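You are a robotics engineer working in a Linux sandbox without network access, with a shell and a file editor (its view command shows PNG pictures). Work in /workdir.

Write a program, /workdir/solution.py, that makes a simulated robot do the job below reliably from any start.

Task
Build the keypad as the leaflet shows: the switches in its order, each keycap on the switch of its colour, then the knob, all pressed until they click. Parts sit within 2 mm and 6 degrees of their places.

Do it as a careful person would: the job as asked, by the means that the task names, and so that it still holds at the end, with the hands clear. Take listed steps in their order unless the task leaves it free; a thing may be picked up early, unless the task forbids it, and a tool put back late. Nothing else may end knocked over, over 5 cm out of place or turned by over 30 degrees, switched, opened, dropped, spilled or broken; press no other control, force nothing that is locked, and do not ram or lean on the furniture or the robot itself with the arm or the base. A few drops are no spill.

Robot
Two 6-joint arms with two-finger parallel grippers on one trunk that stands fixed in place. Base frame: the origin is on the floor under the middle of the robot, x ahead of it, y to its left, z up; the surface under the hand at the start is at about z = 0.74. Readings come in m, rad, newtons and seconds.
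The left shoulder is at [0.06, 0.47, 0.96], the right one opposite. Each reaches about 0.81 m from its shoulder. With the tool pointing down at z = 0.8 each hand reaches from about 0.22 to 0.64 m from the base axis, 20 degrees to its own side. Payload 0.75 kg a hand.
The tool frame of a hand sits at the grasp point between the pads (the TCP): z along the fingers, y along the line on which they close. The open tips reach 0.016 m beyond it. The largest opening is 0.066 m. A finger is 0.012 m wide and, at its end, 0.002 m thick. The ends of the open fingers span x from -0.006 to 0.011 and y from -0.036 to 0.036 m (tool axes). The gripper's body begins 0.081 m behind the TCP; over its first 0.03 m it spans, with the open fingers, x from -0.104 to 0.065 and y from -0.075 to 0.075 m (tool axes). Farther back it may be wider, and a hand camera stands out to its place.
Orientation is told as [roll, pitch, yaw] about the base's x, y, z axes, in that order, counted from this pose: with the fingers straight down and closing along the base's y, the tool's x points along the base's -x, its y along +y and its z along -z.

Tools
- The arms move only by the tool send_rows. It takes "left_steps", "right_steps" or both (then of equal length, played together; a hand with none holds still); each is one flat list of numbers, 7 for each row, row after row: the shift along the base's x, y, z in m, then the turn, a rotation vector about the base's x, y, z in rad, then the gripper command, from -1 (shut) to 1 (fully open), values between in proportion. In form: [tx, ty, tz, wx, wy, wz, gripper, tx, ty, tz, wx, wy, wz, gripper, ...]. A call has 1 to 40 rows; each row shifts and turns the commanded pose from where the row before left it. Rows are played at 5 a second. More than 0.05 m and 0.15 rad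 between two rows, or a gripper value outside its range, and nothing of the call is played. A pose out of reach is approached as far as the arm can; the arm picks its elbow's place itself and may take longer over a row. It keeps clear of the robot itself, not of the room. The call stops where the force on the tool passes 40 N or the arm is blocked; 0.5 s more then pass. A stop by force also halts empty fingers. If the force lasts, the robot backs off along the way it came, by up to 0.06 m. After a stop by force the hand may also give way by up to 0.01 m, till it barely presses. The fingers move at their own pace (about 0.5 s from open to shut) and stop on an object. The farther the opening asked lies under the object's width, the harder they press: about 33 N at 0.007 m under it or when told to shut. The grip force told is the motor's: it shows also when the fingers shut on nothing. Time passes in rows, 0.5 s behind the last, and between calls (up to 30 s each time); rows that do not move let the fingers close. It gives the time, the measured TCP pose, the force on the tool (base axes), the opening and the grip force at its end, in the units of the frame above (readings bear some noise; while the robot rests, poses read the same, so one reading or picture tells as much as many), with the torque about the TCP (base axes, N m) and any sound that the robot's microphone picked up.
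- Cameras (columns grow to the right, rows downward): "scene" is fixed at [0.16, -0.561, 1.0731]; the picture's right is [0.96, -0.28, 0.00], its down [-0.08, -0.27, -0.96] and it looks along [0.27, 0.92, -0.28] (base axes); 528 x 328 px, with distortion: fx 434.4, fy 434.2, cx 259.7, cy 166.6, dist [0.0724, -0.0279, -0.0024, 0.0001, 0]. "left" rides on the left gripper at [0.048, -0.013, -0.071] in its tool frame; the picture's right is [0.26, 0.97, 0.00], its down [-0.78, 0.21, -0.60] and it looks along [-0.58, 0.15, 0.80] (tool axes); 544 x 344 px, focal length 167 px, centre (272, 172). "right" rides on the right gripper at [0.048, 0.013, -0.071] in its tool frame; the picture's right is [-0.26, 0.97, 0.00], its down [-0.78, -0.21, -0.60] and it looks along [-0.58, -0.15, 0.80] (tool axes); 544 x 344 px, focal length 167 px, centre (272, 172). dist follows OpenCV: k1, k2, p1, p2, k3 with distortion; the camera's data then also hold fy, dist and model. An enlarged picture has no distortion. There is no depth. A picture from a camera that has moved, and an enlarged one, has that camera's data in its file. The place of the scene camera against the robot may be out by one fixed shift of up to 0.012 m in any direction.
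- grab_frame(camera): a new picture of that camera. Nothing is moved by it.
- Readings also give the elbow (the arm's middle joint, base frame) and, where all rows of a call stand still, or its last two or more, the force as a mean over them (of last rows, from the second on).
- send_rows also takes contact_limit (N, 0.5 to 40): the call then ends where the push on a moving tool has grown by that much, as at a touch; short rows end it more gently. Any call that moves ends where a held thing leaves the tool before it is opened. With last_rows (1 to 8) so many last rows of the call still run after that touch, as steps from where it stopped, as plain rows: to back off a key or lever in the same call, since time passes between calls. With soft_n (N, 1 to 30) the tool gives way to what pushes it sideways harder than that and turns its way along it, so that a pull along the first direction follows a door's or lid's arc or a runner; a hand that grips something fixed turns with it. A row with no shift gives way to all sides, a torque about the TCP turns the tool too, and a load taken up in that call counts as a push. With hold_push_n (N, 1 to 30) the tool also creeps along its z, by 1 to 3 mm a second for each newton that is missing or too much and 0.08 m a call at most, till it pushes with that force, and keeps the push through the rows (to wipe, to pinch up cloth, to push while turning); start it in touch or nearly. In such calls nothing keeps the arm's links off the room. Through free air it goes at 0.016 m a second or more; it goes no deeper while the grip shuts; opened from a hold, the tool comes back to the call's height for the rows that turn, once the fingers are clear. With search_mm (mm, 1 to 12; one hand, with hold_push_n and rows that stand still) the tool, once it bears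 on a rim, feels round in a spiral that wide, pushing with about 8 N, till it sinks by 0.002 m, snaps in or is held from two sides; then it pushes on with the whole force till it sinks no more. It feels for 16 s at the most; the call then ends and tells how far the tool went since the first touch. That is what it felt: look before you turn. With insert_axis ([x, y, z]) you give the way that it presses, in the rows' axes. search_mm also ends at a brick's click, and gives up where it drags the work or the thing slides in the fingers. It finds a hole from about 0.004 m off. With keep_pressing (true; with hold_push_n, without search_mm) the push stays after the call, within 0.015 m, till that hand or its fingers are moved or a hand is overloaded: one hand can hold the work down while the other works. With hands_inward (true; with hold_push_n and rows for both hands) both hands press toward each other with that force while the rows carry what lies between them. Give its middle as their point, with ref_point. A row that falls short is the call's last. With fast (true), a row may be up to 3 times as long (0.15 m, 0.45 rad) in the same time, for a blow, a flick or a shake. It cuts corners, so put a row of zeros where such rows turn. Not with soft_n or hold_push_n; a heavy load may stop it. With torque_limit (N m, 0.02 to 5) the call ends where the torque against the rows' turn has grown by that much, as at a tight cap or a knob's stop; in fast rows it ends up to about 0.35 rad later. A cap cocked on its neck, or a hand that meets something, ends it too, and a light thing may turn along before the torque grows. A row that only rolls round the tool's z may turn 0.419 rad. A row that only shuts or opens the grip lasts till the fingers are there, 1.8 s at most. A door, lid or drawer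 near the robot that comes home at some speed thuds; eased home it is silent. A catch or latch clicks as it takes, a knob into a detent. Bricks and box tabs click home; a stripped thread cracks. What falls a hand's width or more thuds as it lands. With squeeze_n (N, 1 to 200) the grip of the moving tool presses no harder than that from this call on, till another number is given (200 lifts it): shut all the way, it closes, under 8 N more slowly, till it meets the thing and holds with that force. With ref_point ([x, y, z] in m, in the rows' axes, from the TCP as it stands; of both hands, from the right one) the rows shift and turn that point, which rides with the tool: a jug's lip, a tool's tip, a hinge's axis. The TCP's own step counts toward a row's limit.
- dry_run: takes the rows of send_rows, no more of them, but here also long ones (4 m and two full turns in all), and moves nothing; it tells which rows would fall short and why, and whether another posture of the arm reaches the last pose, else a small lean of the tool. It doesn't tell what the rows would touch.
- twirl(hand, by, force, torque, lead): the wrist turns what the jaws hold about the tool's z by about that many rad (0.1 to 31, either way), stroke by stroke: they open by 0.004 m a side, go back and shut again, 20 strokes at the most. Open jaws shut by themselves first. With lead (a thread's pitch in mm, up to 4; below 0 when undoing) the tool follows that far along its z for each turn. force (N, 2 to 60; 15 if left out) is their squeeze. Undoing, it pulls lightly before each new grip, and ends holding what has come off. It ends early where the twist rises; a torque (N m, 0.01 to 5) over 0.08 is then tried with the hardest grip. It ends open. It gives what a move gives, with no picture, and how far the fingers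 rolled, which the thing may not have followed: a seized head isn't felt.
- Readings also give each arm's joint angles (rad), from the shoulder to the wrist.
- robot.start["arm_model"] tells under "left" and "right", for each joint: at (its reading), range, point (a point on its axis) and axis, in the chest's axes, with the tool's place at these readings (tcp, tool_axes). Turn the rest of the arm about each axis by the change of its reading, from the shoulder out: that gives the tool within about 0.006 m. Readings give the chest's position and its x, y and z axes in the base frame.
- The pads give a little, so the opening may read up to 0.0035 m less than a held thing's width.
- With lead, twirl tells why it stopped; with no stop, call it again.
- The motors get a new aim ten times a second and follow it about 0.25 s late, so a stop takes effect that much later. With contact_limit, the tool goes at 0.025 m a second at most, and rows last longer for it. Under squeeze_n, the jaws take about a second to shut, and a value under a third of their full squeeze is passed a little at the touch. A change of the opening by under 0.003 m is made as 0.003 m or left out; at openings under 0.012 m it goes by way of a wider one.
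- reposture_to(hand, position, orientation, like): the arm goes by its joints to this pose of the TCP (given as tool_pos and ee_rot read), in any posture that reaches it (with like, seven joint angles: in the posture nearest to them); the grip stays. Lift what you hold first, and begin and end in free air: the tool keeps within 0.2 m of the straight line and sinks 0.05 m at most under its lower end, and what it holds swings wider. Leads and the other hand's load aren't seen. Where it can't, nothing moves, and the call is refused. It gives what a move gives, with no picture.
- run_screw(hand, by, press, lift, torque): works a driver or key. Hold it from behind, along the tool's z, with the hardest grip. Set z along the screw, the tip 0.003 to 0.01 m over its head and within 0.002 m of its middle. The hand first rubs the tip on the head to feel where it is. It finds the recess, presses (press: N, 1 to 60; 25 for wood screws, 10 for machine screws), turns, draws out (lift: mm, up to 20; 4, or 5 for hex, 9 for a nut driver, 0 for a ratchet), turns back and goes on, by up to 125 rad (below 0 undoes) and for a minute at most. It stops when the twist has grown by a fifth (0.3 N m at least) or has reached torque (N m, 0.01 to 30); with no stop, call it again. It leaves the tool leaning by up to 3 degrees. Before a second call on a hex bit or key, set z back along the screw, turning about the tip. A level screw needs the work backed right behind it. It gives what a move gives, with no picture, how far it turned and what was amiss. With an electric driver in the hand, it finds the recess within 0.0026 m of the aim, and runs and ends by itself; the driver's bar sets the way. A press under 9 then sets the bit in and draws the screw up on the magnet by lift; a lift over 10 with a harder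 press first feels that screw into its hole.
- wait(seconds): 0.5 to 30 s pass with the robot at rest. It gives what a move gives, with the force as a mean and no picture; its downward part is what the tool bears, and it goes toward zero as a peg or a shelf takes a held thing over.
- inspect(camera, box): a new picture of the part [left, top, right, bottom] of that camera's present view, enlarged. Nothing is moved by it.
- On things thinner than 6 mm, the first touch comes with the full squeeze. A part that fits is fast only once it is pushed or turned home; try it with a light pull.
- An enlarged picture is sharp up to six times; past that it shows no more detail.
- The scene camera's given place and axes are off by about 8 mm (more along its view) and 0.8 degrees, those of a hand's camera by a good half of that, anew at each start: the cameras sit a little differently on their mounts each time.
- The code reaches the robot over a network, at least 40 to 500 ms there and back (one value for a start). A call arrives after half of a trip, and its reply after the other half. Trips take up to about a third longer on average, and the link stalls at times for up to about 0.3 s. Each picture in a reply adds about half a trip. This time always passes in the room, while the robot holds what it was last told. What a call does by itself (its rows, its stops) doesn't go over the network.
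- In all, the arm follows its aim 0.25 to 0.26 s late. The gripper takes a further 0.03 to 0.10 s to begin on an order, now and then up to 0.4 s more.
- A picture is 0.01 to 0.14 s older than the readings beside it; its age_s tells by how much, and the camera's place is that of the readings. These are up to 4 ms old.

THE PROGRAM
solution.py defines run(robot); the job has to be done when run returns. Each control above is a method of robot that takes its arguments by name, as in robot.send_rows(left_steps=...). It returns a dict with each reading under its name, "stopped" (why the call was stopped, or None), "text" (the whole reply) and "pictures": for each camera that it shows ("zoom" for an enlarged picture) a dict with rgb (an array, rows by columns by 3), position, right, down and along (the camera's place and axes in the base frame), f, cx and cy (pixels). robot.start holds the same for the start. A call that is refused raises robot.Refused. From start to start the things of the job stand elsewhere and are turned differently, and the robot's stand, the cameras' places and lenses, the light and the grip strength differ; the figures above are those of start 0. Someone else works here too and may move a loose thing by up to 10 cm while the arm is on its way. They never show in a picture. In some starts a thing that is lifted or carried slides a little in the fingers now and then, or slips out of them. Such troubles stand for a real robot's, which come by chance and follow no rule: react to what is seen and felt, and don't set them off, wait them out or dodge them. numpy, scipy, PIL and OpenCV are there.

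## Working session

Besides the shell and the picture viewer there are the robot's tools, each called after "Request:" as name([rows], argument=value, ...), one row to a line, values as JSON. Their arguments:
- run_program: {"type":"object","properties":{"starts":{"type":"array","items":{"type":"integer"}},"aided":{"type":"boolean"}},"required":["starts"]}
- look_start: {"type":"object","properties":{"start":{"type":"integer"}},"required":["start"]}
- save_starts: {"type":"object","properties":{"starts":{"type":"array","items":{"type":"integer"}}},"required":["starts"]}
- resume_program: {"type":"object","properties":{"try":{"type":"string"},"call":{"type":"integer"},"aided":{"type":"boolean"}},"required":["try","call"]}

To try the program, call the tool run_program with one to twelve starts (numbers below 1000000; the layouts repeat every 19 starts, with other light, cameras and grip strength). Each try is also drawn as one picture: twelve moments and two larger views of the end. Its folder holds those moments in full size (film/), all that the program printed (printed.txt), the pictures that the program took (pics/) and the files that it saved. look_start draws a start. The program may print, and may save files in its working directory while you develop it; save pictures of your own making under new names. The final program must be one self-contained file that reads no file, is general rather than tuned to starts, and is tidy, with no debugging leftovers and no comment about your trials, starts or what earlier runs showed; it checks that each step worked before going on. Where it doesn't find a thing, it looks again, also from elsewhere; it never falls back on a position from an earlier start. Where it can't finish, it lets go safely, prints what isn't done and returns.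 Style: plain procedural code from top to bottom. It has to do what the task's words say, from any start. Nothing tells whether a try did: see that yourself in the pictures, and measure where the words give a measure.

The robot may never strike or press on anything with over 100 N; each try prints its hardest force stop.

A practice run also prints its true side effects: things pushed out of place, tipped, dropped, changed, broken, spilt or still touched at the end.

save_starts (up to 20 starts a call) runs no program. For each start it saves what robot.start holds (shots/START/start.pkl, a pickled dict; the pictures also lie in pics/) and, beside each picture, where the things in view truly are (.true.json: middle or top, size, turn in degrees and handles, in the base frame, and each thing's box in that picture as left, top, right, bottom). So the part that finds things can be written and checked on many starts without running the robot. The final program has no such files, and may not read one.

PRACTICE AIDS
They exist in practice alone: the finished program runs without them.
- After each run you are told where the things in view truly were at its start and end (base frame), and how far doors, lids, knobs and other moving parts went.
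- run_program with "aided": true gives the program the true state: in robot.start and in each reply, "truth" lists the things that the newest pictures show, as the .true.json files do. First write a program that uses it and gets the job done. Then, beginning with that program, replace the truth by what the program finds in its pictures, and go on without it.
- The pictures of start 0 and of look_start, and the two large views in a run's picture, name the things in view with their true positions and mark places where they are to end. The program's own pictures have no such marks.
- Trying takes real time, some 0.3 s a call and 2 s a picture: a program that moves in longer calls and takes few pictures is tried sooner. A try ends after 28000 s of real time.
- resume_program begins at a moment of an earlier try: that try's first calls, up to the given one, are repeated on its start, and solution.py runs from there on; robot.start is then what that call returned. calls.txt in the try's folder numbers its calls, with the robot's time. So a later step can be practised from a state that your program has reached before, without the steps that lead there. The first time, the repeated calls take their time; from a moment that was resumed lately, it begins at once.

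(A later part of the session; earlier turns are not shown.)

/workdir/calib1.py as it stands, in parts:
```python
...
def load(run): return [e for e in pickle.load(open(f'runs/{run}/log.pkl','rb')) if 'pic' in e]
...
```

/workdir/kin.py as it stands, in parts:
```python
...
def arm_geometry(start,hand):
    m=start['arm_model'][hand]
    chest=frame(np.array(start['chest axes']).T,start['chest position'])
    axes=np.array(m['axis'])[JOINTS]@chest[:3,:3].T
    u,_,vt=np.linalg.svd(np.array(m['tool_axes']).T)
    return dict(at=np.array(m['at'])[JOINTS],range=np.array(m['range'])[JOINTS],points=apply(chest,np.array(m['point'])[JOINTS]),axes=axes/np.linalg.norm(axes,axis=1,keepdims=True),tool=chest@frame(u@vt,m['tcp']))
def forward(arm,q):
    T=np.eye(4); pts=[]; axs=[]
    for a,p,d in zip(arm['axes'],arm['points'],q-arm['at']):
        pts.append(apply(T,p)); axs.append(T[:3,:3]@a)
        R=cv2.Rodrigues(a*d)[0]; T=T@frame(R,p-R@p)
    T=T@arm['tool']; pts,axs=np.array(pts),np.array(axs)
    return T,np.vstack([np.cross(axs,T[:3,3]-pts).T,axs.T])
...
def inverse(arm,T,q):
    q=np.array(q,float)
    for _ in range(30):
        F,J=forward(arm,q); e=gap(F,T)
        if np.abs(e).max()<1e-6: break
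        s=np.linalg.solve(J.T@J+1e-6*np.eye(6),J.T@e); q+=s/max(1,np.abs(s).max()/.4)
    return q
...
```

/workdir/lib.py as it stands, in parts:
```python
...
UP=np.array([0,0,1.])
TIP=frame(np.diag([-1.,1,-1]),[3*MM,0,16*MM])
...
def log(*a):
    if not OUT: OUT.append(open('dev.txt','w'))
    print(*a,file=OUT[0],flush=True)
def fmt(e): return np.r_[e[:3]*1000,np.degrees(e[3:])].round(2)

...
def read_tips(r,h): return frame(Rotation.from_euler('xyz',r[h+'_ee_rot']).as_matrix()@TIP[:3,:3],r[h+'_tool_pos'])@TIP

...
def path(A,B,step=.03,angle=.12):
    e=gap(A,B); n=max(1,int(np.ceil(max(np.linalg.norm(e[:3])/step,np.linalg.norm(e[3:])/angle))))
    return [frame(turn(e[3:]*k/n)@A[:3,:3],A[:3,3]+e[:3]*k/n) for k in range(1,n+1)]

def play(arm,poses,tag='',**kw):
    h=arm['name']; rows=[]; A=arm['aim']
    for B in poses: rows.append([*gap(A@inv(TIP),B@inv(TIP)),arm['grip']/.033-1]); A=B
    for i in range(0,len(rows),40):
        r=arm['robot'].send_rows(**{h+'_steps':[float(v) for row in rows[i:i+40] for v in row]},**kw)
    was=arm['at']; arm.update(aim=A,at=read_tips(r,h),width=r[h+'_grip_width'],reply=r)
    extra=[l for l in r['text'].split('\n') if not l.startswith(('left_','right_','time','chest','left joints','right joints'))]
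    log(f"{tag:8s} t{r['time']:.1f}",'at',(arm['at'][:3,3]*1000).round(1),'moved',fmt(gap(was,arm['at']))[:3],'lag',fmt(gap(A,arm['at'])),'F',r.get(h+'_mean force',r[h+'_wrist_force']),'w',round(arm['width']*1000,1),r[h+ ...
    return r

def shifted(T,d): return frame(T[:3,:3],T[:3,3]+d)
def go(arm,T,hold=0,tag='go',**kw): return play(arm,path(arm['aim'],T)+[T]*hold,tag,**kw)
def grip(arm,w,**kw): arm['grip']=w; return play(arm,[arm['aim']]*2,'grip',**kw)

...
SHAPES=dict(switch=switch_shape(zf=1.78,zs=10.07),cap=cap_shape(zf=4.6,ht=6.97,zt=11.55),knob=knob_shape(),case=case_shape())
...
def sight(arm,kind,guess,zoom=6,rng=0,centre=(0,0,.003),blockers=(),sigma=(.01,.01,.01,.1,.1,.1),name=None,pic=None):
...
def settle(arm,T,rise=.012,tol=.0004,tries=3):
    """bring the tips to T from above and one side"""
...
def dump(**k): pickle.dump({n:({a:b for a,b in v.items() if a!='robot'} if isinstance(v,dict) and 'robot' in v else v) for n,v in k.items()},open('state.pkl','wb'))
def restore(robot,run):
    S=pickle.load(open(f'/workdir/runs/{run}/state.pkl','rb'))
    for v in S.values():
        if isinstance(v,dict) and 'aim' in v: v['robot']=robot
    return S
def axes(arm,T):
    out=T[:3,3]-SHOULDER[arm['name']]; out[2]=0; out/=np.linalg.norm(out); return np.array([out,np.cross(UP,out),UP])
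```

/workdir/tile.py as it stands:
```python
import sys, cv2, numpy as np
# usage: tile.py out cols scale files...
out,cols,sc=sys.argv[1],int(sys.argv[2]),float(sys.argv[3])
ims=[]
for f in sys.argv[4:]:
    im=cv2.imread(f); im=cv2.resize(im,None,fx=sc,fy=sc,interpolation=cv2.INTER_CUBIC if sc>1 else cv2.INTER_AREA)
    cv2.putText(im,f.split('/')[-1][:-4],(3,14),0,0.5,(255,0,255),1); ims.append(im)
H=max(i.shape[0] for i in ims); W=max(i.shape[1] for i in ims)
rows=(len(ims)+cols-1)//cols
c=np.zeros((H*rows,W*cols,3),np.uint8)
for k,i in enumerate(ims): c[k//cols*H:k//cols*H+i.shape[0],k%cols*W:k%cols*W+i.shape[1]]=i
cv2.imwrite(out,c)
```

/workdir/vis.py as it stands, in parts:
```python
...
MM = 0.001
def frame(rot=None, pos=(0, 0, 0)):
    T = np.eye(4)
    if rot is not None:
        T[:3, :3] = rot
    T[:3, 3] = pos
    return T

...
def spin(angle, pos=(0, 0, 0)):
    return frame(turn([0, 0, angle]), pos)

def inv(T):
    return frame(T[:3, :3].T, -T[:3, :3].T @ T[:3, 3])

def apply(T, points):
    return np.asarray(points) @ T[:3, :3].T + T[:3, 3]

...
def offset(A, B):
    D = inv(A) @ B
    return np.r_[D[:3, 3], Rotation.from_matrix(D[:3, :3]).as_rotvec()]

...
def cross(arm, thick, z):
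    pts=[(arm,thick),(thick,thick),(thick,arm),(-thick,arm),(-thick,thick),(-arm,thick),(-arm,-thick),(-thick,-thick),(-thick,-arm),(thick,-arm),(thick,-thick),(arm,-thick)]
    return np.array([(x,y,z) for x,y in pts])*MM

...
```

Request:
resume_program(try="014_start0", call=19)

```text
start 0: the program ran to its end; ended at 76 s after 64 calls; force stops 0; side effects: keypad green switch is still touched; picture: runs/015_start0/film.png
truly, at the start (base frame, m): keypad case middle [0.396, 0.113, 0.756], turned -94.0 degrees; green key switch middle [0.438, 0.294, 0.748], turned -66.0 degrees; green keycap middle [0.453, 0.225, 0.746], turned -94.0 degrees; red key switch middle [0.333, 0.227, 0.748], turned 85.0 degrees; red keycap middle [0.308, 0.415, 0.746], turned -62.0 degrees; white key switch middle [0.465, 0.118, 0.748], turned 155.0 degrees; white keycap middle [0.523, 0.367, 0.746], turned -74.0 degrees; blue key switch middle [0.385, 0.219, 0.748], turned 118.0 degrees; blue keycap middle [0.335, 0.294, 0.746], turned 16.0 degrees; yellow key switch middle [0.469, -0.069, 0.748], turned -143.0 degrees; yellow keycap middle [0.285, 0.26, 0.746], turned 0.0 degrees; keypad knob middle [0.476, 0.178, 0.748], turned 121.0 degrees; keypad leaflet middle [0.711, 0.221, 0.873], turned -78.0 degrees
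truly, at the end (base frame, m): keypad case middle [0.396, 0.113, 0.756], turned -94.0 degrees; green key switch middle [0.402, 0.168, 0.767], turned -4.0 degrees; green keycap middle [0.453, 0.225, 0.746], turned -94.0 degrees; red key switch middle [0.333, 0.227, 0.748], turned 85.0 degrees; red keycap middle [0.308, 0.415, 0.746], turned -62.0 degrees; white key switch middle [0.465, 0.118, 0.748], turned 155.0 degrees; white keycap middle [0.523, 0.367, 0.746], turned -74.0 degrees; blue key switch middle [0.385, 0.219, 0.748], turned 118.0 degrees; blue keycap middle [0.335, 0.294, 0.746], turned 16.0 degrees; yellow key switch middle [0.469, -0.069, 0.748], turned -143.0 degrees; yellow keycap middle [0.285, 0.26, 0.746], turned 0.0 degrees; keypad knob middle [0.476, 0.178, 0.748], turned 121.0 degrees; keypad leaflet middle [0.711, 0.221, 0.873], turned -78.0 degrees; speaker volume knob middle [0.625, -0.445, 0.91], turned to 0.0 degrees (shut 0.0, open 270.0)
truly, parts that move: speaker volume knob turns from 0 (shut) to 270 (open) degrees: 0 at the start, 0 to 0 on the way, 0 at the end
```

```bash
cd /workdir && grep -E '^@|sight' runs/015_start0/dev.txt | cut -c1-200; python3 tile.py tmp/t.png 3 1.0 runs/015_start0/0*.png
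```

```text
  sight switch 0.7 vs guess [ 0.04 -0.02 -0.34 -0.49  1.42 -0.01] in hand [-0.35  0.08  0.47  0.14  1.5  -0.13]
  sight case 0.91 vs guess [-1.56 -3.74  1.59 -1.   -0.28 -0.92] in hand [-66.    -1.94 -44.88   4.33   1.59 179.1 ]
  sight case 0.81 vs guess [-0.54  0.08 -0.29  0.46 -0.79 -0.14] in hand [-61.47  -0.77 -26.65   4.03   2.08 179.32]
  sight case 0.74 vs guess [ 0.28  0.05 -0.54  0.63  2.41  0.14] in hand [-61.42  -1.04 -27.19   3.36  -1.77 179.44]
  sight switch 0.74 vs guess [-0.48 -0.17  0.22 -0.16 -0.12  0.22] in hand [-0.4   0.12  0.48  0.03  1.54  0.13]
@ [ 0.72  0.24 -0.9 ] [ -9.01 -10.96  16.06] [ 4.48  5.38 -9.41]
@ [ 0.67  0.02 -1.1 ] [ -8.34 -10.94  14.97] [ 3.46  3.39 -9.44]
@ [ 0.93  0.16 -0.8 ] [ -7.41 -10.78  14.17] [ 3.46  3.39 -9.44]
@ [ 0.8   0.58 -1.4 ] [ -6.61 -10.19  12.77] [ 2.86  4.19 -9.41]
@ [0.13 0.65 0.1 ] [-6.48 -9.54 12.87] [ 4.05  2.58 -9.47]
@ [-0.3   0.45 -1.4 ] [-6.78 -9.1  11.46] [ 4.48  5.38 -9.41]
@ [ 0.86  0.24 -1.2 ] [-5.92 -8.86 10.26] [ 4.48  5.38 -9.41]
@ [ 0.46  1.17 -1.4 ] [-5.45 -7.69  8.87] [ 4.05  2.58 -9.47]
@ [-0.15  0.27 -1.2 ] [-5.61 -7.42  7.67] [ 2.86  4.19 -9.41]
@ [ 0.78  0.03 -1.1 ] [-4.83 -7.39  6.57] [ 2.86  4.19 -9.41]
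@ [ 0.36  0.05 -0.8 ] [-4.47 -7.34  5.77] [ 2.86  4.19 -9.41]
@ [ 1.3  -0.05 -0.5 ] [-3.17 -7.39  5.27] [ 4.05  2.58 -9.47]
@ [-0.11  0.98 -0.7 ] [-3.28 -6.41  4.57] [ 2.86  4.19 -9.41]
@ [-0.22 -0.06 -1.  ] [-3.5  -6.47  3.57] [ 2.86  4.19 -9.41]
@ down [ 0.16  0.27 -1.  ] [-3.34 -6.2   2.57] [ 2.86  4.19 -9.41]
@ down [ 0.49 -0.1  -1.9 ] [-2.85 -6.29  0.67] [ 2.86  4.19 -9.41]
@ down [ 0.43  0.12 -1.2 ] [-2.42 -6.18 -0.53] [ 2.86  4.19 -9.41]
@ down [0.36 0.05 0.  ] [-2.06 -6.12 -0.53] [ 2.86  4.19 -9.41]
@ down [ 0.57  0.46 -0.6 ] [-1.5  -5.66 -1.13] [ 2.44  1.39 -9.47]
@ [0.22 0.06 0.  ] [-8.23 -6.28 15.97] [ 2.86  4.19 -8.41]
@ [ 0.35 -0.09 -0.8 ] [-7.88 -6.37 15.17] [ 2.86  4.19 -8.41]
@ [ 1.    0.09 -1.4 ] [-6.89 -6.28 13.77] [ 2.86  4.19 -8.41]
@ [ 0.13 -0.15 -1.2 ] [-6.75 -6.43 12.57] [ 2.86  4.19 -8.41]
@ [ 0.15  0.13 -0.1 ] [-6.6  -6.3  12.47] [ 2.86  4.19 -8.41]
@ [ 0.87  0.24 -0.7 ] [-5.73 -6.05 11.77] [ 3.46  3.39 -9.44]
@ [0.15 0.13 0.  ] [-5.58 -5.92 11.77] [ 3.46  3.39 -9.44]
@ [-0.06  0.49 -1.2 ] [-5.64 -5.43 10.57] [ 2.86  4.19 -9.41]
@ [0.15 0.13 0.  ] [-5.49 -5.3  10.57] [ 2.86  4.19 -9.41]
@ [ 0.41  0.77 -0.  ] [-5.08 -4.53 10.57] [ 3.46  3.39 -8.44]
@ [ 0.12 -0.01 -0.5 ] [-4.96 -4.54 10.07] [ 3.67  4.78 -9.41]
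@ [ 1.44 -0.24  0.  ] [-3.53 -4.77 10.07] [ 2.65  2.79 -9.44]
@ [-0.2   0.65 -1.  ] [-3.72 -4.12  9.07] [ 2.86  4.19 -9.41]
@ [ 0.23  0.07 -0.1 ] [-3.5  -4.05  8.97] [ 3.46  3.39 -9.44]
@ down [-0.28  0.29 -1.2 ] [-3.77 -3.76  7.77] [ 2.86  4.19 -8.41]
@ down [ 0.42 -0.3  -0.8 ] [-3.35 -4.06  6.97] [ 3.46  3.39 -9.44]
@ down [ 0.67  0.04 -0.1 ] [-2.68 -4.02  6.87] [ 3.84  1.18 -9.5 ]
@ down [ 0.7   0.17 -0.6 ] [-1.98 -3.85  6.27] [ 3.42 -1.61 -7.56]
@ down [ 0.08  0.21 -0.9 ] [-1.9  -3.64  5.37] [ 3.42 -1.61 -7.56]
@ [ 0.43  1.32 -2.4 ] [-8.64 -5.97 12.17] [ 2.86  4.19 -9.41]
@ [ 0.71  0.1  -2.2 ] [-7.93 -5.87  9.97] [ 2.86  4.19 -9.41]
@ [ 1.34  1.2  -1.5 ] [-6.59 -4.67  8.47] [ 2.86  4.19 -9.41]
@ [ 0.2   1.12 -2.  ] [-6.38 -3.55  6.47] [ 2.86  4.19 -9.41]
@ [ 0.81  1.   -2.  ] [-5.57 -2.55  4.47] [ 1.68  5.8  -8.35]
@ [ 0.52  0.47 -2.3 ] [-5.05 -2.08  2.17] [ 1.68  5.8  -8.35]
@ [ 1.27 -0.07 -2.5 ] [-3.78 -2.15 -0.33] [ 1.68  5.8  -8.35]
@ [ 0.57  0.91 -1.4 ] [-3.21 -1.25 -1.73] [ 2.86  4.19 -9.41]
@ down [ 0.68  0.74 -1.3 ] [-2.53 -0.5  -3.03] [ 2.86  4.19 -9.41]
@ down [ 0.68  0.03 -0.5 ] [-1.85 -0.48 -3.53] [ 2.44  1.39 -9.47]
@ down [ 0.45  0.27 -0.  ] [-1.4  -0.21 -3.53] [ 3.03  0.59 -9.5 ]
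@ down [ 0.3  -0.02 -0.7 ] [-1.09 -0.23 -4.23] [ 2.82 -0.81 -9.53]
@ down [-0.21  0.08 -1.4 ] [-1.3  -0.14 -5.63] [ 2.82 -0.81 -9.53]
```

View /workdir/tmp/t.png

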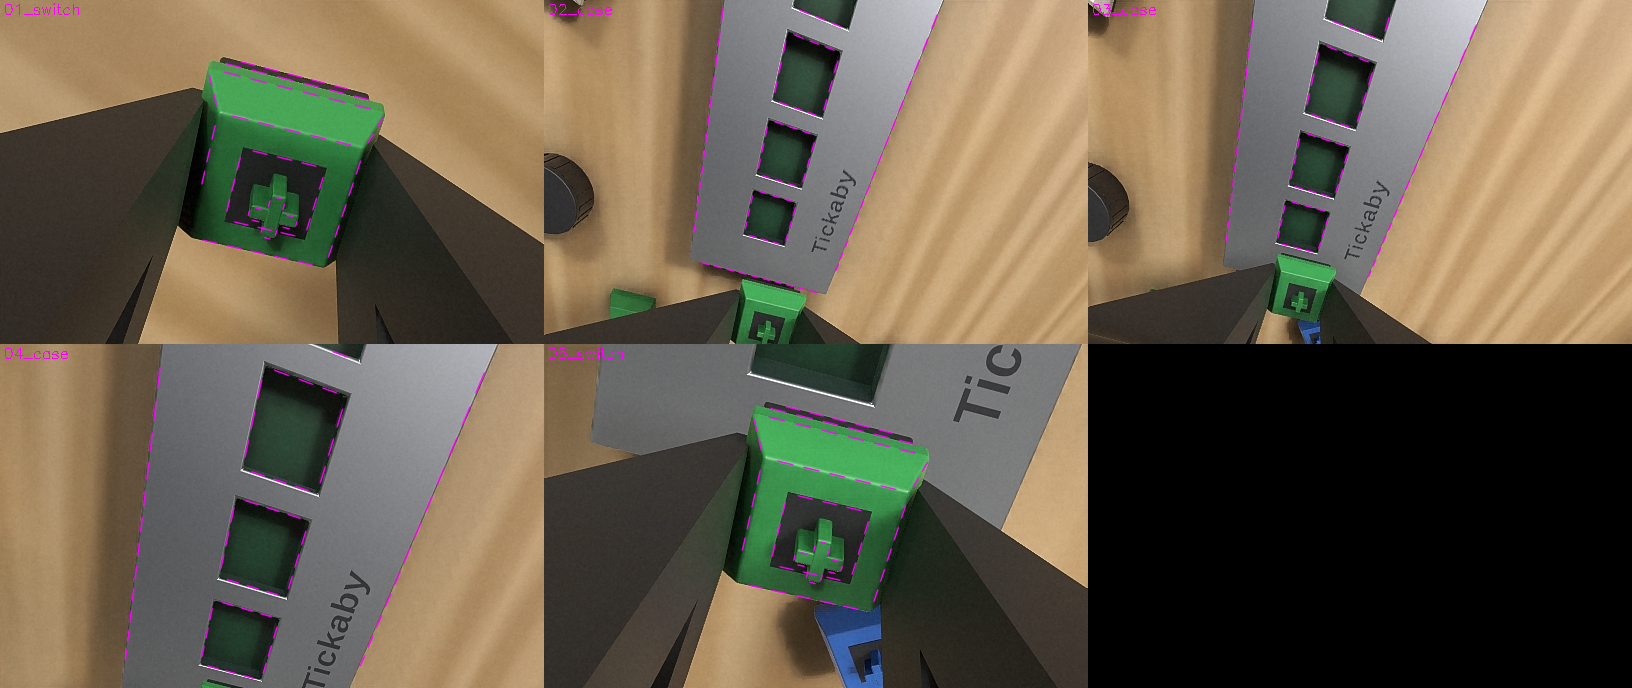

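```bash
cd /workdir && cat > solution.py <<'EOF'
import sys; sys.path.insert(0,'/workdir')
from lib import *
def run(robot):
    Z=restore(robot,'015_start0'); L,C,I=Z['L'],Z['C'],Z['I']
    S=frame(None,[-.0549,0,0])@spin(np.pi)
    bl=lambda:[(SHAPES['switch']['solids'],L['at']@I)]
    def both():
        P,q,_=sight(L,'switch',L['at']@I,6)
        C2,q,_=sight(L,'case',C,2,0,(-.025,0,0),[(SHAPES['switch']['solids'],P)])
        log('@ switch in socket',fmt(offset(C2@S,P)))
    both()
    for k in range(16):
        r=play(L,[shifted(L['aim'],-UP*.002)],'down'); log('@',fmt(offset(C@S,L['at']@I)),r['left_wrist_force'],r['text'].split('\n')[0])
        if k in(3,7,15): both()
    log(r['text'])
    dump(L=L,C=C,I=I)
EOF
```

```text
(no output)
```

Request:
resume_program(try="015_start0", call=83)

```text
start 0: the program ran to its end; ended at 90 s after 24 calls; force stops 1, the hardest at 41 N; side effects: keypad green switch is still touched; picture: runs/016_start0/film.png
truly, at the start (base frame, m): keypad case middle [0.396, 0.113, 0.756], turned -94.0 degrees; green key switch middle [0.438, 0.294, 0.748], turned -66.0 degrees; green keycap middle [0.453, 0.225, 0.746], turned -94.0 degrees; red key switch middle [0.333, 0.227, 0.748], turned 85.0 degrees; red keycap middle [0.308, 0.415, 0.746], turned -62.0 degrees; white key switch middle [0.465, 0.118, 0.748], turned 155.0 degrees; white keycap middle [0.523, 0.367, 0.746], turned -74.0 degrees; blue key switch middle [0.385, 0.219, 0.748], turned 118.0 degrees; blue keycap middle [0.335, 0.294, 0.746], turned 16.0 degrees; yellow key switch middle [0.469, -0.069, 0.748], turned -143.0 degrees; yellow keycap middle [0.285, 0.26, 0.746], turned 0.0 degrees; keypad knob middle [0.476,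 0.178, 0.748], turned 121.0 degrees; keypad leaflet middle [0.711, 0.221, 0.873], turned -78.0 degrees
truly, at the end (base frame, m): keypad case middle [0.397, 0.113, 0.756], turned -94.0 degrees; green key switch middle [0.403, 0.168, 0.763], turned -4.0 degrees; green keycap middle [0.453, 0.225, 0.746], turned -94.0 degrees; red key switch middle [0.333, 0.227, 0.748], turned 85.0 degrees; red keycap middle [0.308, 0.415, 0.746], turned -62.0 degrees; white key switch middle [0.465, 0.118, 0.748], turned 155.0 degrees; white keycap middle [0.523, 0.367, 0.746], turned -74.0 degrees; blue key switch middle [0.385, 0.219, 0.748], turned 118.0 degrees; blue keycap middle [0.335, 0.294, 0.746], turned 16.0 degrees; yellow key switch middle [0.469, -0.069, 0.748], turned -143.0 degrees; yellow keycap middle [0.285, 0.26, 0.746], turned 0.0 degrees; keypad knob middle [0.476, 0.178, 0.748], turned 121.0 degrees; keypad leaflet middle [0.711, 0.221, 0.873], turned -78.0 degrees; speaker volume knob middle [0.625, -0.445, 0.91], turned to 0.0 degrees (shut 0.0, open 270.0)
truly, parts that move: speaker volume knob turns from 0 (shut) to 270 (open) degrees: 0 at the start, 0 to 0 on the way, 0 at the end
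```

```bash
cd /workdir && grep -vE '^down' runs/016_start0/dev.txt | cut -c1-260; tail -2 runs/015_start0/calls.txt | cut -c1-200; python3 tile.py tmp/t.png 3 1.0 runs/016_start0/0*.png
```

```text
  sight switch 0.76 vs guess [ 0.33  0.31  0.    1.74 -0.12 -0.24] in hand [-0.23  0.09  0.44 -0.01 -0.16 -0.09]
  sight case 0.78 vs guess [-0.16  0.83  0.56 -0.88 -1.09 -0.02] in hand [ -55.46   -1.28   -3.72   -3.87   -1.7  -179.31]
@ switch in socket [ 0.11  0.66  6.56  1.08 -2.63 -0.73]
@ [ 0.49  0.94  4.55 -0.08 -0.11 -0.54] [-4.0, 3.2, 1.8] time: 76.7
@ [-0.08  0.23  3.27 -0.19  0.   -0.55] [-1.4, 1.3, 2.2] time: 77.5
@ [ 0.23  0.42  2.06 -0.19 -0.11 -0.43] [-2.5, 1.7, 2.2] time: 78.3
@ [ 0.11  0.21  1.87 -0.19  0.   -0.43] [-5.1, 3.3, 6.2] time: 79.1
  sight switch 0.83 vs guess [ 0.59  0.43 -0.07  2.34 -0.43 -0.4 ] in hand [-0.17  0.07  0.49 -0.21 -0.78 -0.14]
  sight case 0.74 vs guess [-0.06  0.88  0.52 -0.52 -2.   -0.1 ] in hand [ -54.81   -0.04    0.71   -3.01   -2.87 -179.39]
@ switch in socket [-0.29 -0.44  1.61  1.63 -2.7  -0.72]
@ [ 0.01  0.19  1.57 -0.19  0.   -0.43] [-6.3, 5.2, 7.9] time: 80.2
@ [-0.08  0.08  1.58 -0.19  0.   -0.43] [-3.9, 4.2, 12.2] time: 81.0
@ [-0.08  0.08  1.48 -0.19  0.   -0.43] [-5.5, 4.4, 13.6] time: 81.8
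@ [-0.07 -0.02  1.38 -0.19  0.   -0.43] [-7.8, 5.8, 19.4] time: 82.6
  sight switch 0.77 vs guess [ 0.56  0.5  -0.21  1.96 -0.33 -0.25] in hand [-0.16  0.12  0.38 -0.12 -0.42 -0.01]
  sight case 0.75 vs guess [ 0.11  0.79  0.35 -0.61 -2.2  -0.07] in hand [ -54.73    0.03    1.04   -3.06   -3.17 -179.37]
@ switch in socket [-0.33 -0.47  1.2   1.9  -2.38 -0.6 ]
@ [-0.07 -0.02  1.28 -0.19  0.   -0.43] [-8.9, 7.6, 22.6] time: 83.9
@ [-0.07 -0.02  1.28 -0.19  0.   -0.43] [-9.2, 7.0, 23.7] time: 84.7
@ [-0.16 -0.17  1.18 -0.3   0.   -0.44] [-11.3, 9.2, 28.0] time: 85.5
@ [-0.15 -0.27  1.08 -0.3   0.   -0.44] [-12.2, 10.2, 31.8] time: 86.2
@ [-0.15 -0.27  1.08 -0.3   0.   -0.44] [-14.0, 11.6, 34.5] time: 87.0
@ [ 0.02  0.12  1.68 -0.08  0.   -0.43] [-1.8, 2.1, 4.5] time: 88.1
@ [ 0.02  0.13  1.78 -0.08  0.   -0.43] [-3.5, 3.2, 4.7] time: 88.9
@ [-0.08  0.12  1.88 -0.08  0.   -0.43] [-4.0, 4.0, 5.5] time: 89.9
  sight switch 0.73 vs guess [ 0.46  0.38 -0.22  1.97 -0.43 -0.1 ] in hand [-0.16  0.1   0.46 -0.16 -0.45  0.09]
  sight case 0.82 vs guess [-0.12  0.74  0.35 -0.55 -1.76 -0.12] in hand [ -54.69    0.06    0.62   -3.04   -2.58 -179.49]
@ switch in socket [-0.4  -0.43  1.68  1.48 -2.39 -0.39]
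time: 89.9
left_tool_pos: [0.4019, 0.1669, 0.7768]
left_ee_rot: [0.023, -0.028, 1.473]
left_wrist_force: [-4.0, 4.0, 5.5]
left_wrist_torque: [0.05, 0.05, 0.0]
left_grip_width: 0.0144
left_gripper_force: 33.3
left_joint angles: [0.73, 0.649, 0.0, 1.592, -0.01, 0.934, 2.21]
left_elbow: [0.231, 0.3181, 1.163]
right_tool_pos: [0.2519, -0.2995, 1.0747]
right_ee_rot: [0.01, -0.002, -0.004]
right_wrist_force: [-0.2, 0.4, 0.2]
right_wrist_torque: [-0.05, -0.01, -0.03]
right_grip_width: 0.066
right_gripper_force: 0.1
right_joint angles: [0.721, -0.342, 0.0, 1.874, 0.007, 1.602, 0.724]
right_elbow: [0.0259, -0.5001, 1.263]
left joints allow a turn about the tool's z of: [5.236, -0.698]
chest position: [-0.0002, 0.0002, 0.96]
chest axes: [[1.0, 0.0, 0.0001], [0.0, 1.0, 0.0], [-0.0001, 0.0, 1.0]]
stops so far: 1, the hardest at 41 N
82 74.7 s send_rows
83 75.5 s send_rows
```

View /workdir/tmp/t.png

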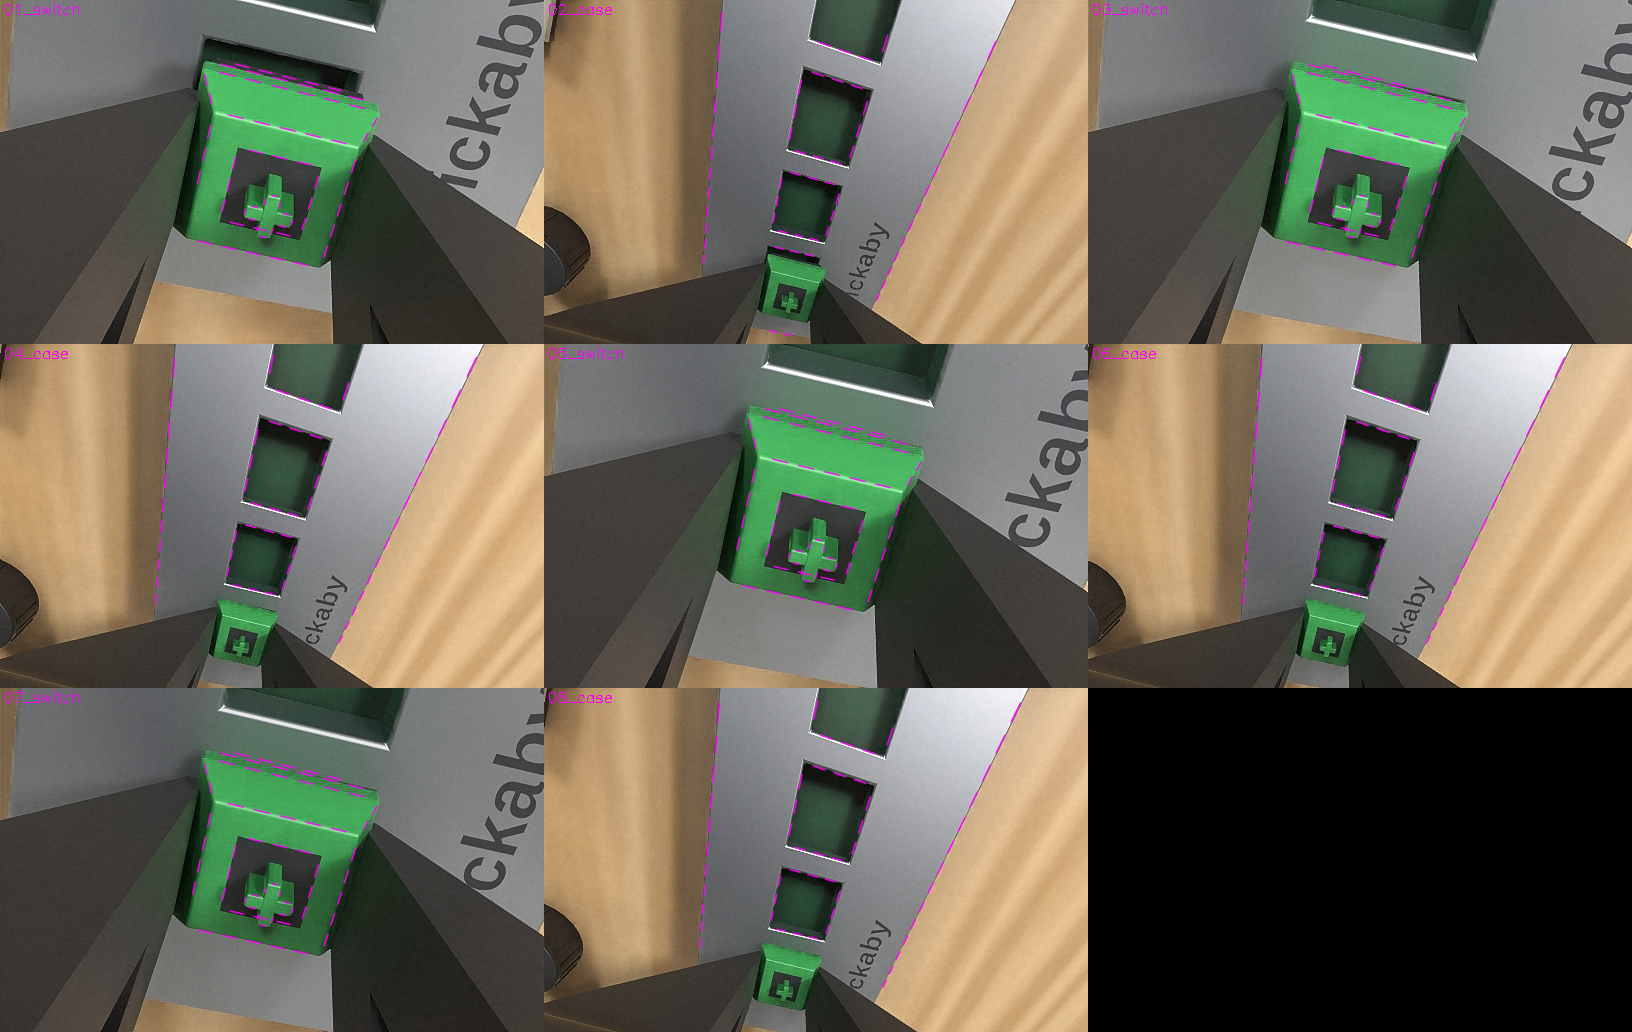

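```bash
cd /workdir && grep -E '^down' runs/016_start0/dev.txt | cut -c1-420; cat runs/016_start0/calls.txt | tail -25 | tr '\n' ';'
```

```text
down     t76.7 at [400.6 165.  763.4] moved [ 0.28 -0.2  -1.8 ] lag [-4.21  1.61  2.62  1.87  0.47 -0.18] F [-4.0, 3.2, 1.8] w 14.4 33.4 None []
down     t77.5 at [401.2 164.4 762.1] moved [ 0.63 -0.64 -1.3 ] lag [-3.59  0.97  3.32  1.75  0.37 -0.18] F [-1.4, 1.3, 2.2] w 14.4 33.0 None []
down     t78.3 at [401.  164.7 760.9] moved [-0.19  0.33 -1.21] lag [-3.78  1.3   4.12  1.86  0.36 -0.07] F [-2.5, 1.7, 2.2] w 14.4 32.7 None []
down     t79.1 at [401.2 164.6 760.7] moved [ 0.2  -0.13 -0.19] lag [-3.58  1.17  5.92  1.75  0.37 -0.07] F [-5.1, 3.3, 6.2] w 14.4 33.0 None []
down     t80.2 at [401.2 164.5 760.4] moved [ 0.  -0.1 -0.3] lag [-3.58  1.07  7.62  1.75  0.37 -0.07] F [-6.3, 5.2, 7.9] w 14.4 32.7 None []
down     t81.0 at [401.3 164.4 760.4] moved [ 0.1 -0.1  0. ] lag [-3.48  0.97  9.62  1.75  0.37 -0.07] F [-3.9, 4.2, 12.2] w 14.4 33.8 None []
down     t81.8 at [401.3 164.4 760.3] moved [ 0.   0.  -0.1] lag [-3.48  0.97 11.52  1.75  0.37 -0.07] F [-5.5, 4.4, 13.6] w 14.4 33.6 None []
down     t82.6 at [401.4 164.4 760.2] moved [ 0.1  0.  -0.1] lag [-3.38  0.97 13.42  1.75  0.37 -0.07] F [-7.8, 5.8, 19.4] w 14.4 33.1 None []
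down     t83.9 at [401.4 164.4 760.1] moved [ 0.   0.  -0.1] lag [-3.38  0.97 15.32  1.75  0.37 -0.07] F [-8.9, 7.6, 22.6] w 14.4 33.3 None []
down     t84.7 at [401.4 164.4 760.1] moved [0. 0. 0.] lag [-3.38  0.97 17.32  1.75  0.37 -0.07] F [-9.2, 7.0, 23.7] w 14.4 32.9 None []
down     t85.5 at [401.5 164.3 760. ] moved [ 0.13 -0.1  -0.1 ] lag [-3.25  0.87 19.22  1.74  0.26 -0.07] F [-11.3, 9.2, 28.0] w 14.4 33.5 None []
down     t86.2 at [401.6 164.3 759.9] moved [ 0.1  0.  -0.1] lag [-3.15  0.87 21.12  1.74  0.26 -0.07] F [-12.2, 10.2, 31.8] w 14.4 32.7 None []
down     t87.0 at [401.6 164.3 759.9] moved [0. 0. 0.] lag [-3.15  0.87 23.12  1.74  0.26 -0.07] F [-14.0, 11.6, 34.5] w 14.4 32.8 None []
down     t88.1 at [401.3 164.5 760.5] moved [-0.36  0.21  0.6 ] lag [-3.51  1.07 25.72  1.76  0.49 -0.07] F [-1.8, 2.1, 4.5] w 14.4 32.9 stopped in row 1 (left hand): the force on the tool passed its limit at 41 N (the readings are from after the stop); the commanded pose is now the measured one ['stops so far: 1, the hardest at 41 N', 'stopped in row 1 (left hand): the force on the tool passed its limit at 41 N (the
down     t88.9 at [401.3 164.5 760.6] moved [0.  0.  0.1] lag [-3.51  1.07 27.82  1.76  0.49 -0.07] F [-3.5, 3.2, 4.7] w 14.4 32.9 None ['stops so far: 1, the hardest at 41 N']
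down     t89.9 at [401.3 164.4 760.7] moved [ 0.  -0.1  0.1] lag [-3.51  0.97 29.92  1.76  0.49 -0.07] F [-4.0, 4.0, 5.5] w 14.4 33.3 None ['stops so far: 1, the hardest at 41 N']
83 75.5 s send_rows;84 75.6 s inspect;85 75.8 s inspect;86 76.7 s send_rows;87 77.5 s send_rows;88 78.3 s send_rows;89 79.1 s send_rows;90 79.2 s inspect;91 79.3 s inspect;92 80.2 s send_rows;93 81.0 s send_rows;94 81.8 s send_rows;95 82.6 s send_rows;96 82.7 s inspect;97 83.0 s inspect;98 83.9 s send_rows;99 84.7 s send_rows;100 85.5 s send_rows;101 86.2 s send_rows;102 87.0 s send_rows;103 88.1 s send_rows;104 88.9 s send_rows;105 89.9 s send_rows;106 90.0 s inspect;107 90.1 s inspect;
```

```bash
cd /workdir
python3 - <<'EOF'
s=open('/workdir/lib.py').read()
s=s.replace("""    extra=[l""","""    if r['stopped']: arm['aim']=arm['at'].copy()
    extra=[l""").replace("'right joints'))]","'right joints','stop'))]")
open('/workdir/lib.py','w').write(s)
EOF
cat > solution.py <<'EOF'
import sys; sys.path.insert(0,'/workdir')
from lib import *
def run(robot):
    Z=restore(robot,'015_start0'); L,C,I=Z['L'],Z['C'],Z['I']
    L['aim']=shifted(L['aim'],-UP*.008); L['at']=read_tips(robot.start,'left')
    S=frame(None,[-.0549,0,0])@spin(np.pi)
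    P=L['at']@I
    def both(P):
        P,q,_=sight(L,'switch',P,6,15)
        C2,q,_=sight(L,'case',C,2,0,(-.025,0,0),[(SHAPES['switch']['solids'],P)])
        log('@ switch in socket',fmt(offset(C2@S,P)),fmt(offset(C@S,P))); return P
    grip(L,.026); P=both(P)
    go(L,shifted(L['aim'],UP*.035),1); grip(L,.007)
    T=frame(L['at'][:3,:3],apply(P,[0,0,.013]))
    settle(L,T,tol=.0008); P=both(P); A=axes(L,T)
    for k in range(16):
        r=play(L,[shifted(L['aim'],-UP*.002-A[0]*.0012*(k>3))],'down'); log('@',fmt(offset(C@S,L['at'])),A@r['left_wrist_force'])
        if r['stopped']: break
    go(L,shifted(L['at'],UP*.03),1); grip(L,.03); both(P)
    dump(L=L,C=C,I=I)
EOF
```

```text
(no output)
```

Request:
resume_program(try="016_start0", call=89)

```text
start 0: the program ran to its end; ended at 113 s after 37 calls; force stops 0; side effects: none; picture: runs/017_start0/film.png
truly, at the start (base frame, m): keypad case middle [0.396, 0.113, 0.756], turned -94.0 degrees; green key switch middle [0.438, 0.294, 0.748], turned -66.0 degrees; green keycap middle [0.453, 0.225, 0.746], turned -94.0 degrees; red key switch middle [0.333, 0.227, 0.748], turned 85.0 degrees; red keycap middle [0.308, 0.415, 0.746], turned -62.0 degrees; white key switch middle [0.465, 0.118, 0.748], turned 155.0 degrees; white keycap middle [0.523, 0.367, 0.746], turned -74.0 degrees; blue key switch middle [0.385, 0.219, 0.748], turned 118.0 degrees; blue keycap middle [0.335, 0.294, 0.746], turned 16.0 degrees; yellow key switch middle [0.469, -0.069, 0.748], turned -143.0 degrees; yellow keycap middle [0.285, 0.26, 0.746], turned 0.0 degrees; keypad knob middle [0.476, 0.178, 0.748], turned 121.0 degrees; keypad leaflet middle [0.711, 0.221, 0.873], turned -78.0 degrees
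truly, at the end (base frame, m): keypad case middle [0.393, 0.115, 0.756], turned -90.0 degrees; green key switch middle [0.395, 0.17, 0.762], turned 0.0 degrees; green keycap middle [0.453, 0.225, 0.746], turned -94.0 degrees; red key switch middle [0.333, 0.227, 0.748], turned 85.0 degrees; red keycap middle [0.308, 0.415, 0.746], turned -62.0 degrees; white key switch middle [0.465, 0.118, 0.748], turned 155.0 degrees; white keycap middle [0.523, 0.367, 0.746], turned -74.0 degrees; blue key switch middle [0.385, 0.219, 0.748], turned 118.0 degrees; blue keycap middle [0.335, 0.294, 0.746], turned 16.0 degrees; yellow key switch middle [0.469, -0.069, 0.748], turned -143.0 degrees; yellow keycap middle [0.285, 0.26, 0.746], turned 0.0 degrees; keypad knob middle [0.476, 0.178, 0.748], turned 121.0 degrees; keypad leaflet middle [0.711, 0.221, 0.873], turned -78.0 degrees; speaker volume knob middle [0.625, -0.445, 0.91], turned to 0.0 degrees (shut 0.0, open 270.0)
truly, parts that move: speaker volume knob turns from 0 (shut) to 270 (open) degrees: 0 at the start, 0 to 0 on the way, 0 at the end
```

```bash
cd /workdir && cat > show.sh <<'EOF'
#!/bin/bash
d=$(ls -d runs/* | tail -1); grep -E "${1:-.}" $d/dev.txt | cut -c1-${2:-200}; python3 tile.py tmp/t.png 3 1.0 $(ls $d/[0-9][0-9]_*.png | tail -${3:-9})
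EOF
chmod +x show.sh; ./show.sh '^@|sight|\[.[A-Za-z]'
```

```text
  sight switch 0.82 vs guess [-0.06  0.54 -0.31 -1.7  -1.87 -0.19] in hand [ 0.75  0.45  0.47 -1.91  2.96  0.02]
  sight case 0.74 vs guess [-0.41  0.94  0.58 -0.64 -2.86 -0.13] in hand [ -53.94    0.35    0.85   -2.84   -4.06 -179.39]
@ switch in socket [-0.24 -0.32  1.35  0.7   1.15 -0.48] [ 0.67  0.11  1.57 -2.2   1.53 -0.65]
  sight switch 0.9 vs guess [ 0.2  -0.57  0.46  0.97  0.11  0.17] in hand [ -1.4   -1.39 -11.99  -2.87   3.12   0.48]
  sight case 0.8 vs guess [-0.3   0.39  0.56 -0.78 -2.79 -0.06] in hand [ -56.06   -1.9   -10.91   -4.84   -5.78 -178.93]
@ switch in socket [-0.26 -0.5   1.97  0.83  0.04 -0.4 ] [ 0.11 -0.13  2.03 -2.01  0.57 -0.48]
@ [ 1.07  1.36 11.94  0.98 -2.64 -0.99] [1.02 0.51 1.9 ]
@ [ 1.49  2.26 10.11  0.98 -2.64 -0.99] [ 1.61 -0.3   1.9 ]
@ [ 1.34  1.58  8.83  0.86 -2.64 -1.  ] [0.07 0.07 3.1 ]
@ [ 1.05  1.22  8.54  0.75 -2.58 -1.  ] [0.47 0.82 5.7 ]
@ [ 0.91  1.27  8.14  0.64 -2.47 -1.01] [0.85 1.3  6.8 ]
down     t101.7 at [400.  165.2 766.7] moved [ 0.13  0.3  -0.7 ] lag [ 3.82  0.64 10.08  1.31 -0.52 -0.42] F [2.1, -1.3, 12.4] w 6.6 0.0 None ['heard: snap']
@ [ 1.22  1.15  7.44  0.52 -2.47 -1.12] [ 2.43  0.43 12.4 ]
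@ [ 1.09  0.99  7.35  0.35 -2.35 -1.07] [ 1.81  0.68 15.6 ]
@ [ 1.04  0.92  7.26  0.12 -2.18 -1.08] [ 0.7   1.17 15.9 ]
@ [ 1.01  0.88  7.26 -0.05 -2.06 -1.14] [ 0.11  1.98 18.  ]
@ [ 0.91  1.    7.27 -0.33 -1.77 -1.04] [ 1.39  0.84 17.3 ]
@ [ 0.84  1.03  7.18 -0.56 -1.54 -1.05] [ 1.42  0.06 18.6 ]
@ [ 0.82  0.98  7.18 -0.73 -1.48 -1.05] [ 0.03  1.77 21.5 ]
@ [ 0.87  0.93  7.09 -0.96 -1.31 -1.06] [ 0.86  0.24 24.2 ]
@ [ 0.76  0.77  7.09 -1.13 -1.25 -1.06] [-0.69  1.53 27.3 ]
@ [ 0.71  0.84  7.   -1.24 -1.08 -1.06] [-0.04  0.5  30.7 ]
@ [ 0.67  0.77  7.01 -1.47 -0.96 -1.07] [ 0.35  1.26 33.4 ]
  sight switch 0.27 vs guess [-0.99  2.14 -1.89 -0.73  3.03  4.95] in hand [ -8.85  -6.43 -26.43   0.94   5.22   5.26]
  sight case 0.35 vs guess [-1.96  1.75 11.48 -8.38 -7.43 -0.91] in hand [-63.43  -5.78 -11.74  17.6   13.03 178.63]
@ switch in socket [ 1.62  0.77 -3.82  8.72 -6.41  5.73] [2.16 0.99 0.12 0.92 1.59 4.48]
```

View /workdir/tmp/t.png

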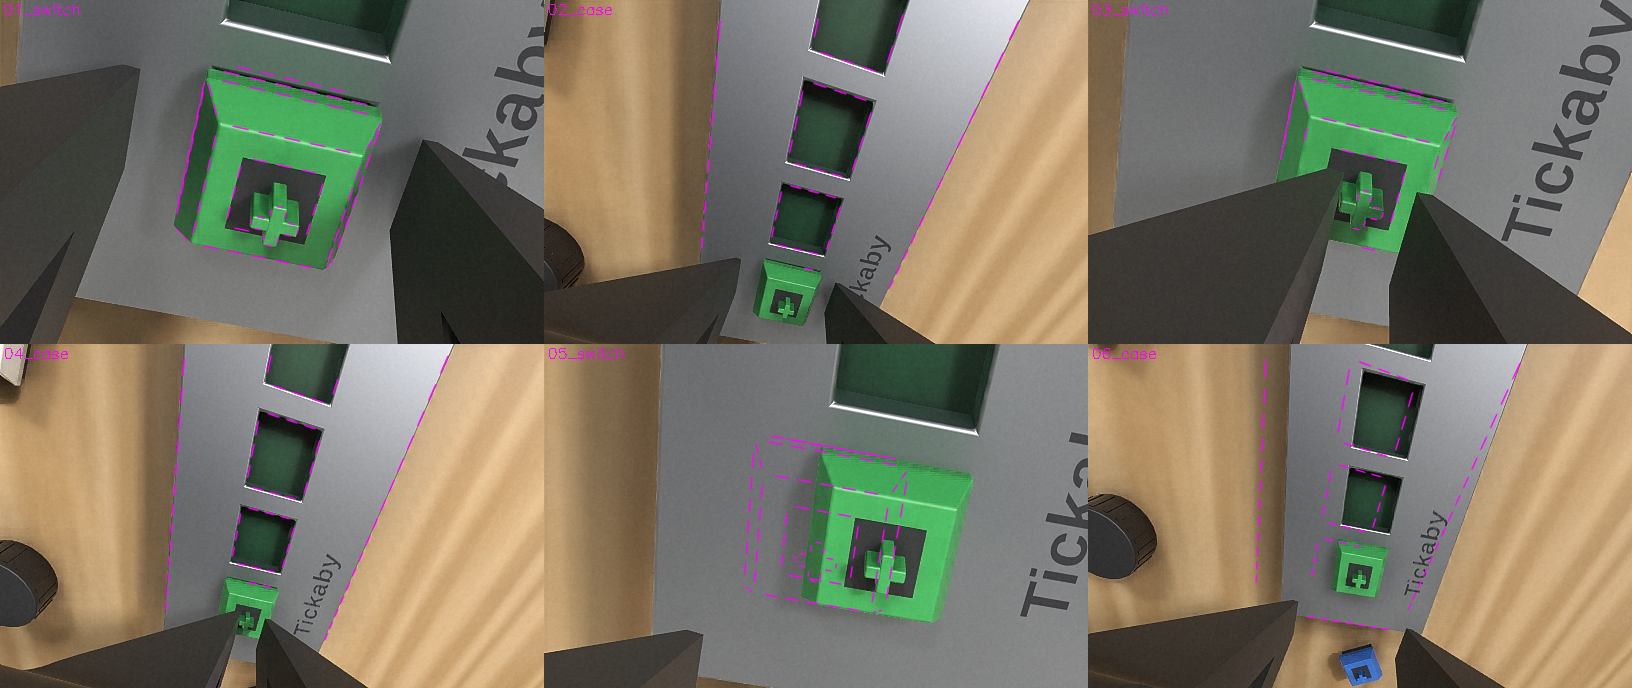

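```bash
cd /workdir
cat > ana3.py <<'EOF'
from kin import *
import pickle
np.set_printoptions(precision=2,suppress=True,linewidth=200)
st=pickle.load(open('shots/0/start.pkl','rb')); arm=arm_geometry(st,'left')
print(arm['range'])
for run in('008_start0','008_start23'):
    L=pickle.load(open(f'runs/{run}/log.pkl','rb')); print(run)
    for p in range(3):
        G=L[p*13:(p+1)*13]; E=[];Tq=[]
        for tag,us,q,r in G[1:]:
            J=forward(arm,q)[1]; tau=J.T@np.r_[r['left_wrist_force'],r['left_wrist_torque']]
            E.append(us[-1]-q); Tq.append(tau)
        E=np.array(E); Tq=np.array(Tq)
        print(' q',q,'\n  h',np.abs(E[2::3][::2]-E[2::3][1::2]).mean(0)*500,'h0',np.abs(E[0::3][::2]-E[0::3][1::2]).mean(0)*500,'b',E.mean(0)*1000,'\n  kp',np.array([-np.polyfit(E[:,j],Tq[:,j],1)[0] for j in range(6)]),'fric',np.abs(Tq-Tq.mean(0)).mean(0))
EOF
python3 ana3.py
```

```text
[[-3.05  3.05]
 [-1.82  1.22]
 [ 0.03  3.11]
 [-3.05  3.05]
 [-1.83  2.2 ]
 [-3.05  3.05]]
008_start0
 q [0.6  0.14 2.29 0.02 0.68 0.64] 
  h [4.19 8.11 5.2  2.18 1.26 2.72] h0 [4.27 9.87 6.04 3.48 3.58 4.21] b [ -0.09  17.51 -11.25   9.11  -3.52  -5.49] 
  kp [ 26.56  42.96 173.41  13.76 153.01   0.73] fric [0.16 0.41 0.97 0.08 0.48 0.04]
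 q [0.71 0.64 1.46 0.   1.04 1.96] 
  h [ 3.94 13.08  7.39  0.67  1.35  2.84] h0 [ 3.73 14.43  7.76  1.85  3.84  3.81] b [ -8.92 -13.08   4.56  24.28 -23.23 -18.75] 
  kp [  6.37  38.33 181.48  25.53 204.66  14.31] fric [0.18 0.7  1.4  0.09 0.84 0.05]
 q [0.82 1.03 0.76 0.01 1.34 0.86] 
  h [ 4.81 14.54  4.3   1.55  2.89  3.58] h0 [ 5.21 16.13  5.5   2.27  2.12  4.74] b [ -1.3   -0.98 -30.79  12.82  18.26  -3.66] 
  kp [ 29.66   1.53 244.54  -0.77  51.27  12.44] fric [0.23 0.75 1.43 0.08 1.36 0.06]
008_start23
 q [0.6  0.15 2.29 0.01 0.68 0.65] 
  h [5.92 5.92 5.72 2.64 1.46 2.38] h0 [7.53 7.28 8.07 3.23 1.64 3.95] b [ -1.86  13.65 -13.76  10.55  -1.55  -9.59] 
  kp [ 25.27  58.58 147.44  27.2   59.65  21.08] fric [0.16 0.5  1.15 0.11 0.5  0.07]
 q [0.71 0.64 1.46 0.   1.05 1.96] 
  h [ 4.71 10.41  5.23  1.12  4.88  2.23] h0 [ 5.63 11.32  8.17  1.33  5.36  3.74] b [ -6.82 -11.76  -1.51  21.07 -17.64 -15.11] 
  kp [ 30.84  38.6  126.45  21.22 150.02  19.56] fric [0.19 0.76 1.31 0.1  0.7  0.07]
 q [0.82 1.04 0.75 0.01 1.34 0.86] 
  h [ 3.95 12.27  3.06  1.    2.01  5.09] h0 [ 4.29 12.92  6.4   1.31  4.33  5.76] b [ -2.36  -5.47 -30.67  10.93  17.38  -4.38] 
  kp [  7.27  53.3  132.46  29.05 233.44   8.01] fric [0.18 1.09 1.47 0.1  0.99 0.05]
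```

```bash
cd /workdir && cat > ana4.py <<'EOF'
from lib import *
import re
st=pickle.load(open('shots/0/start.pkl','rb')); arm=arm_geometry(st,'left')
def num(s): return np.array([float(x) for x in re.findall(r'-?\d+\.?\d*',s)])
for run,sl in(('016_start0',slice(4,13)),('017_start0',slice(6,16))):
    rows=[l for l in open(f'runs/{run}/dev.txt') if l.startswith('down')][sl]; E=[];Tq=[]
    for l in rows:
        at=num(l.split(' at ')[1].split('moved')[0])*MM; lag=num(l.split('lag')[1].split('F')[0]); F=num(l.split(' F ')[1].split('w')[0])
        q=inverse(arm,spin(1.473,at)@inv(TIP),np.array([.73,.65,1.59,0,.93,2.2])); T,J=forward(arm,q)
        J[:3]+=np.cross(J[3:].T,at-T[:3,3]).T
        E.append(np.linalg.solve(J,np.r_[lag[:3]*MM,np.radians(lag[3:])])); Tq.append(J[:3].T@F)
    E,Tq=np.array(E),np.array(Tq); n=np.arange(len(E))
    print(np.polyfit(n,E,1)[0]*1000,np.polyfit(n,Tq,1)[0],np.polyfit(n,Tq,1)[0]/np.polyfit(n,E,1)[0])
EOF
python3 ana4.py
```

```text
[ 0.04 -4.05 -0.35 -0.23  4.16  0.19] [ 0.04 -1.22 -0.18  0.02  0.31 -0.  ] [1047.48  302.15  507.87  -76.04   74.11  -18.94]
[ 0.02 -3.33 -1.87  0.12  0.74  0.05] [ 0.01 -0.9  -0.41  0.01  0.03 -0.  ] [269.71 269.3  220.92  43.94  39.71  -7.53]
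```

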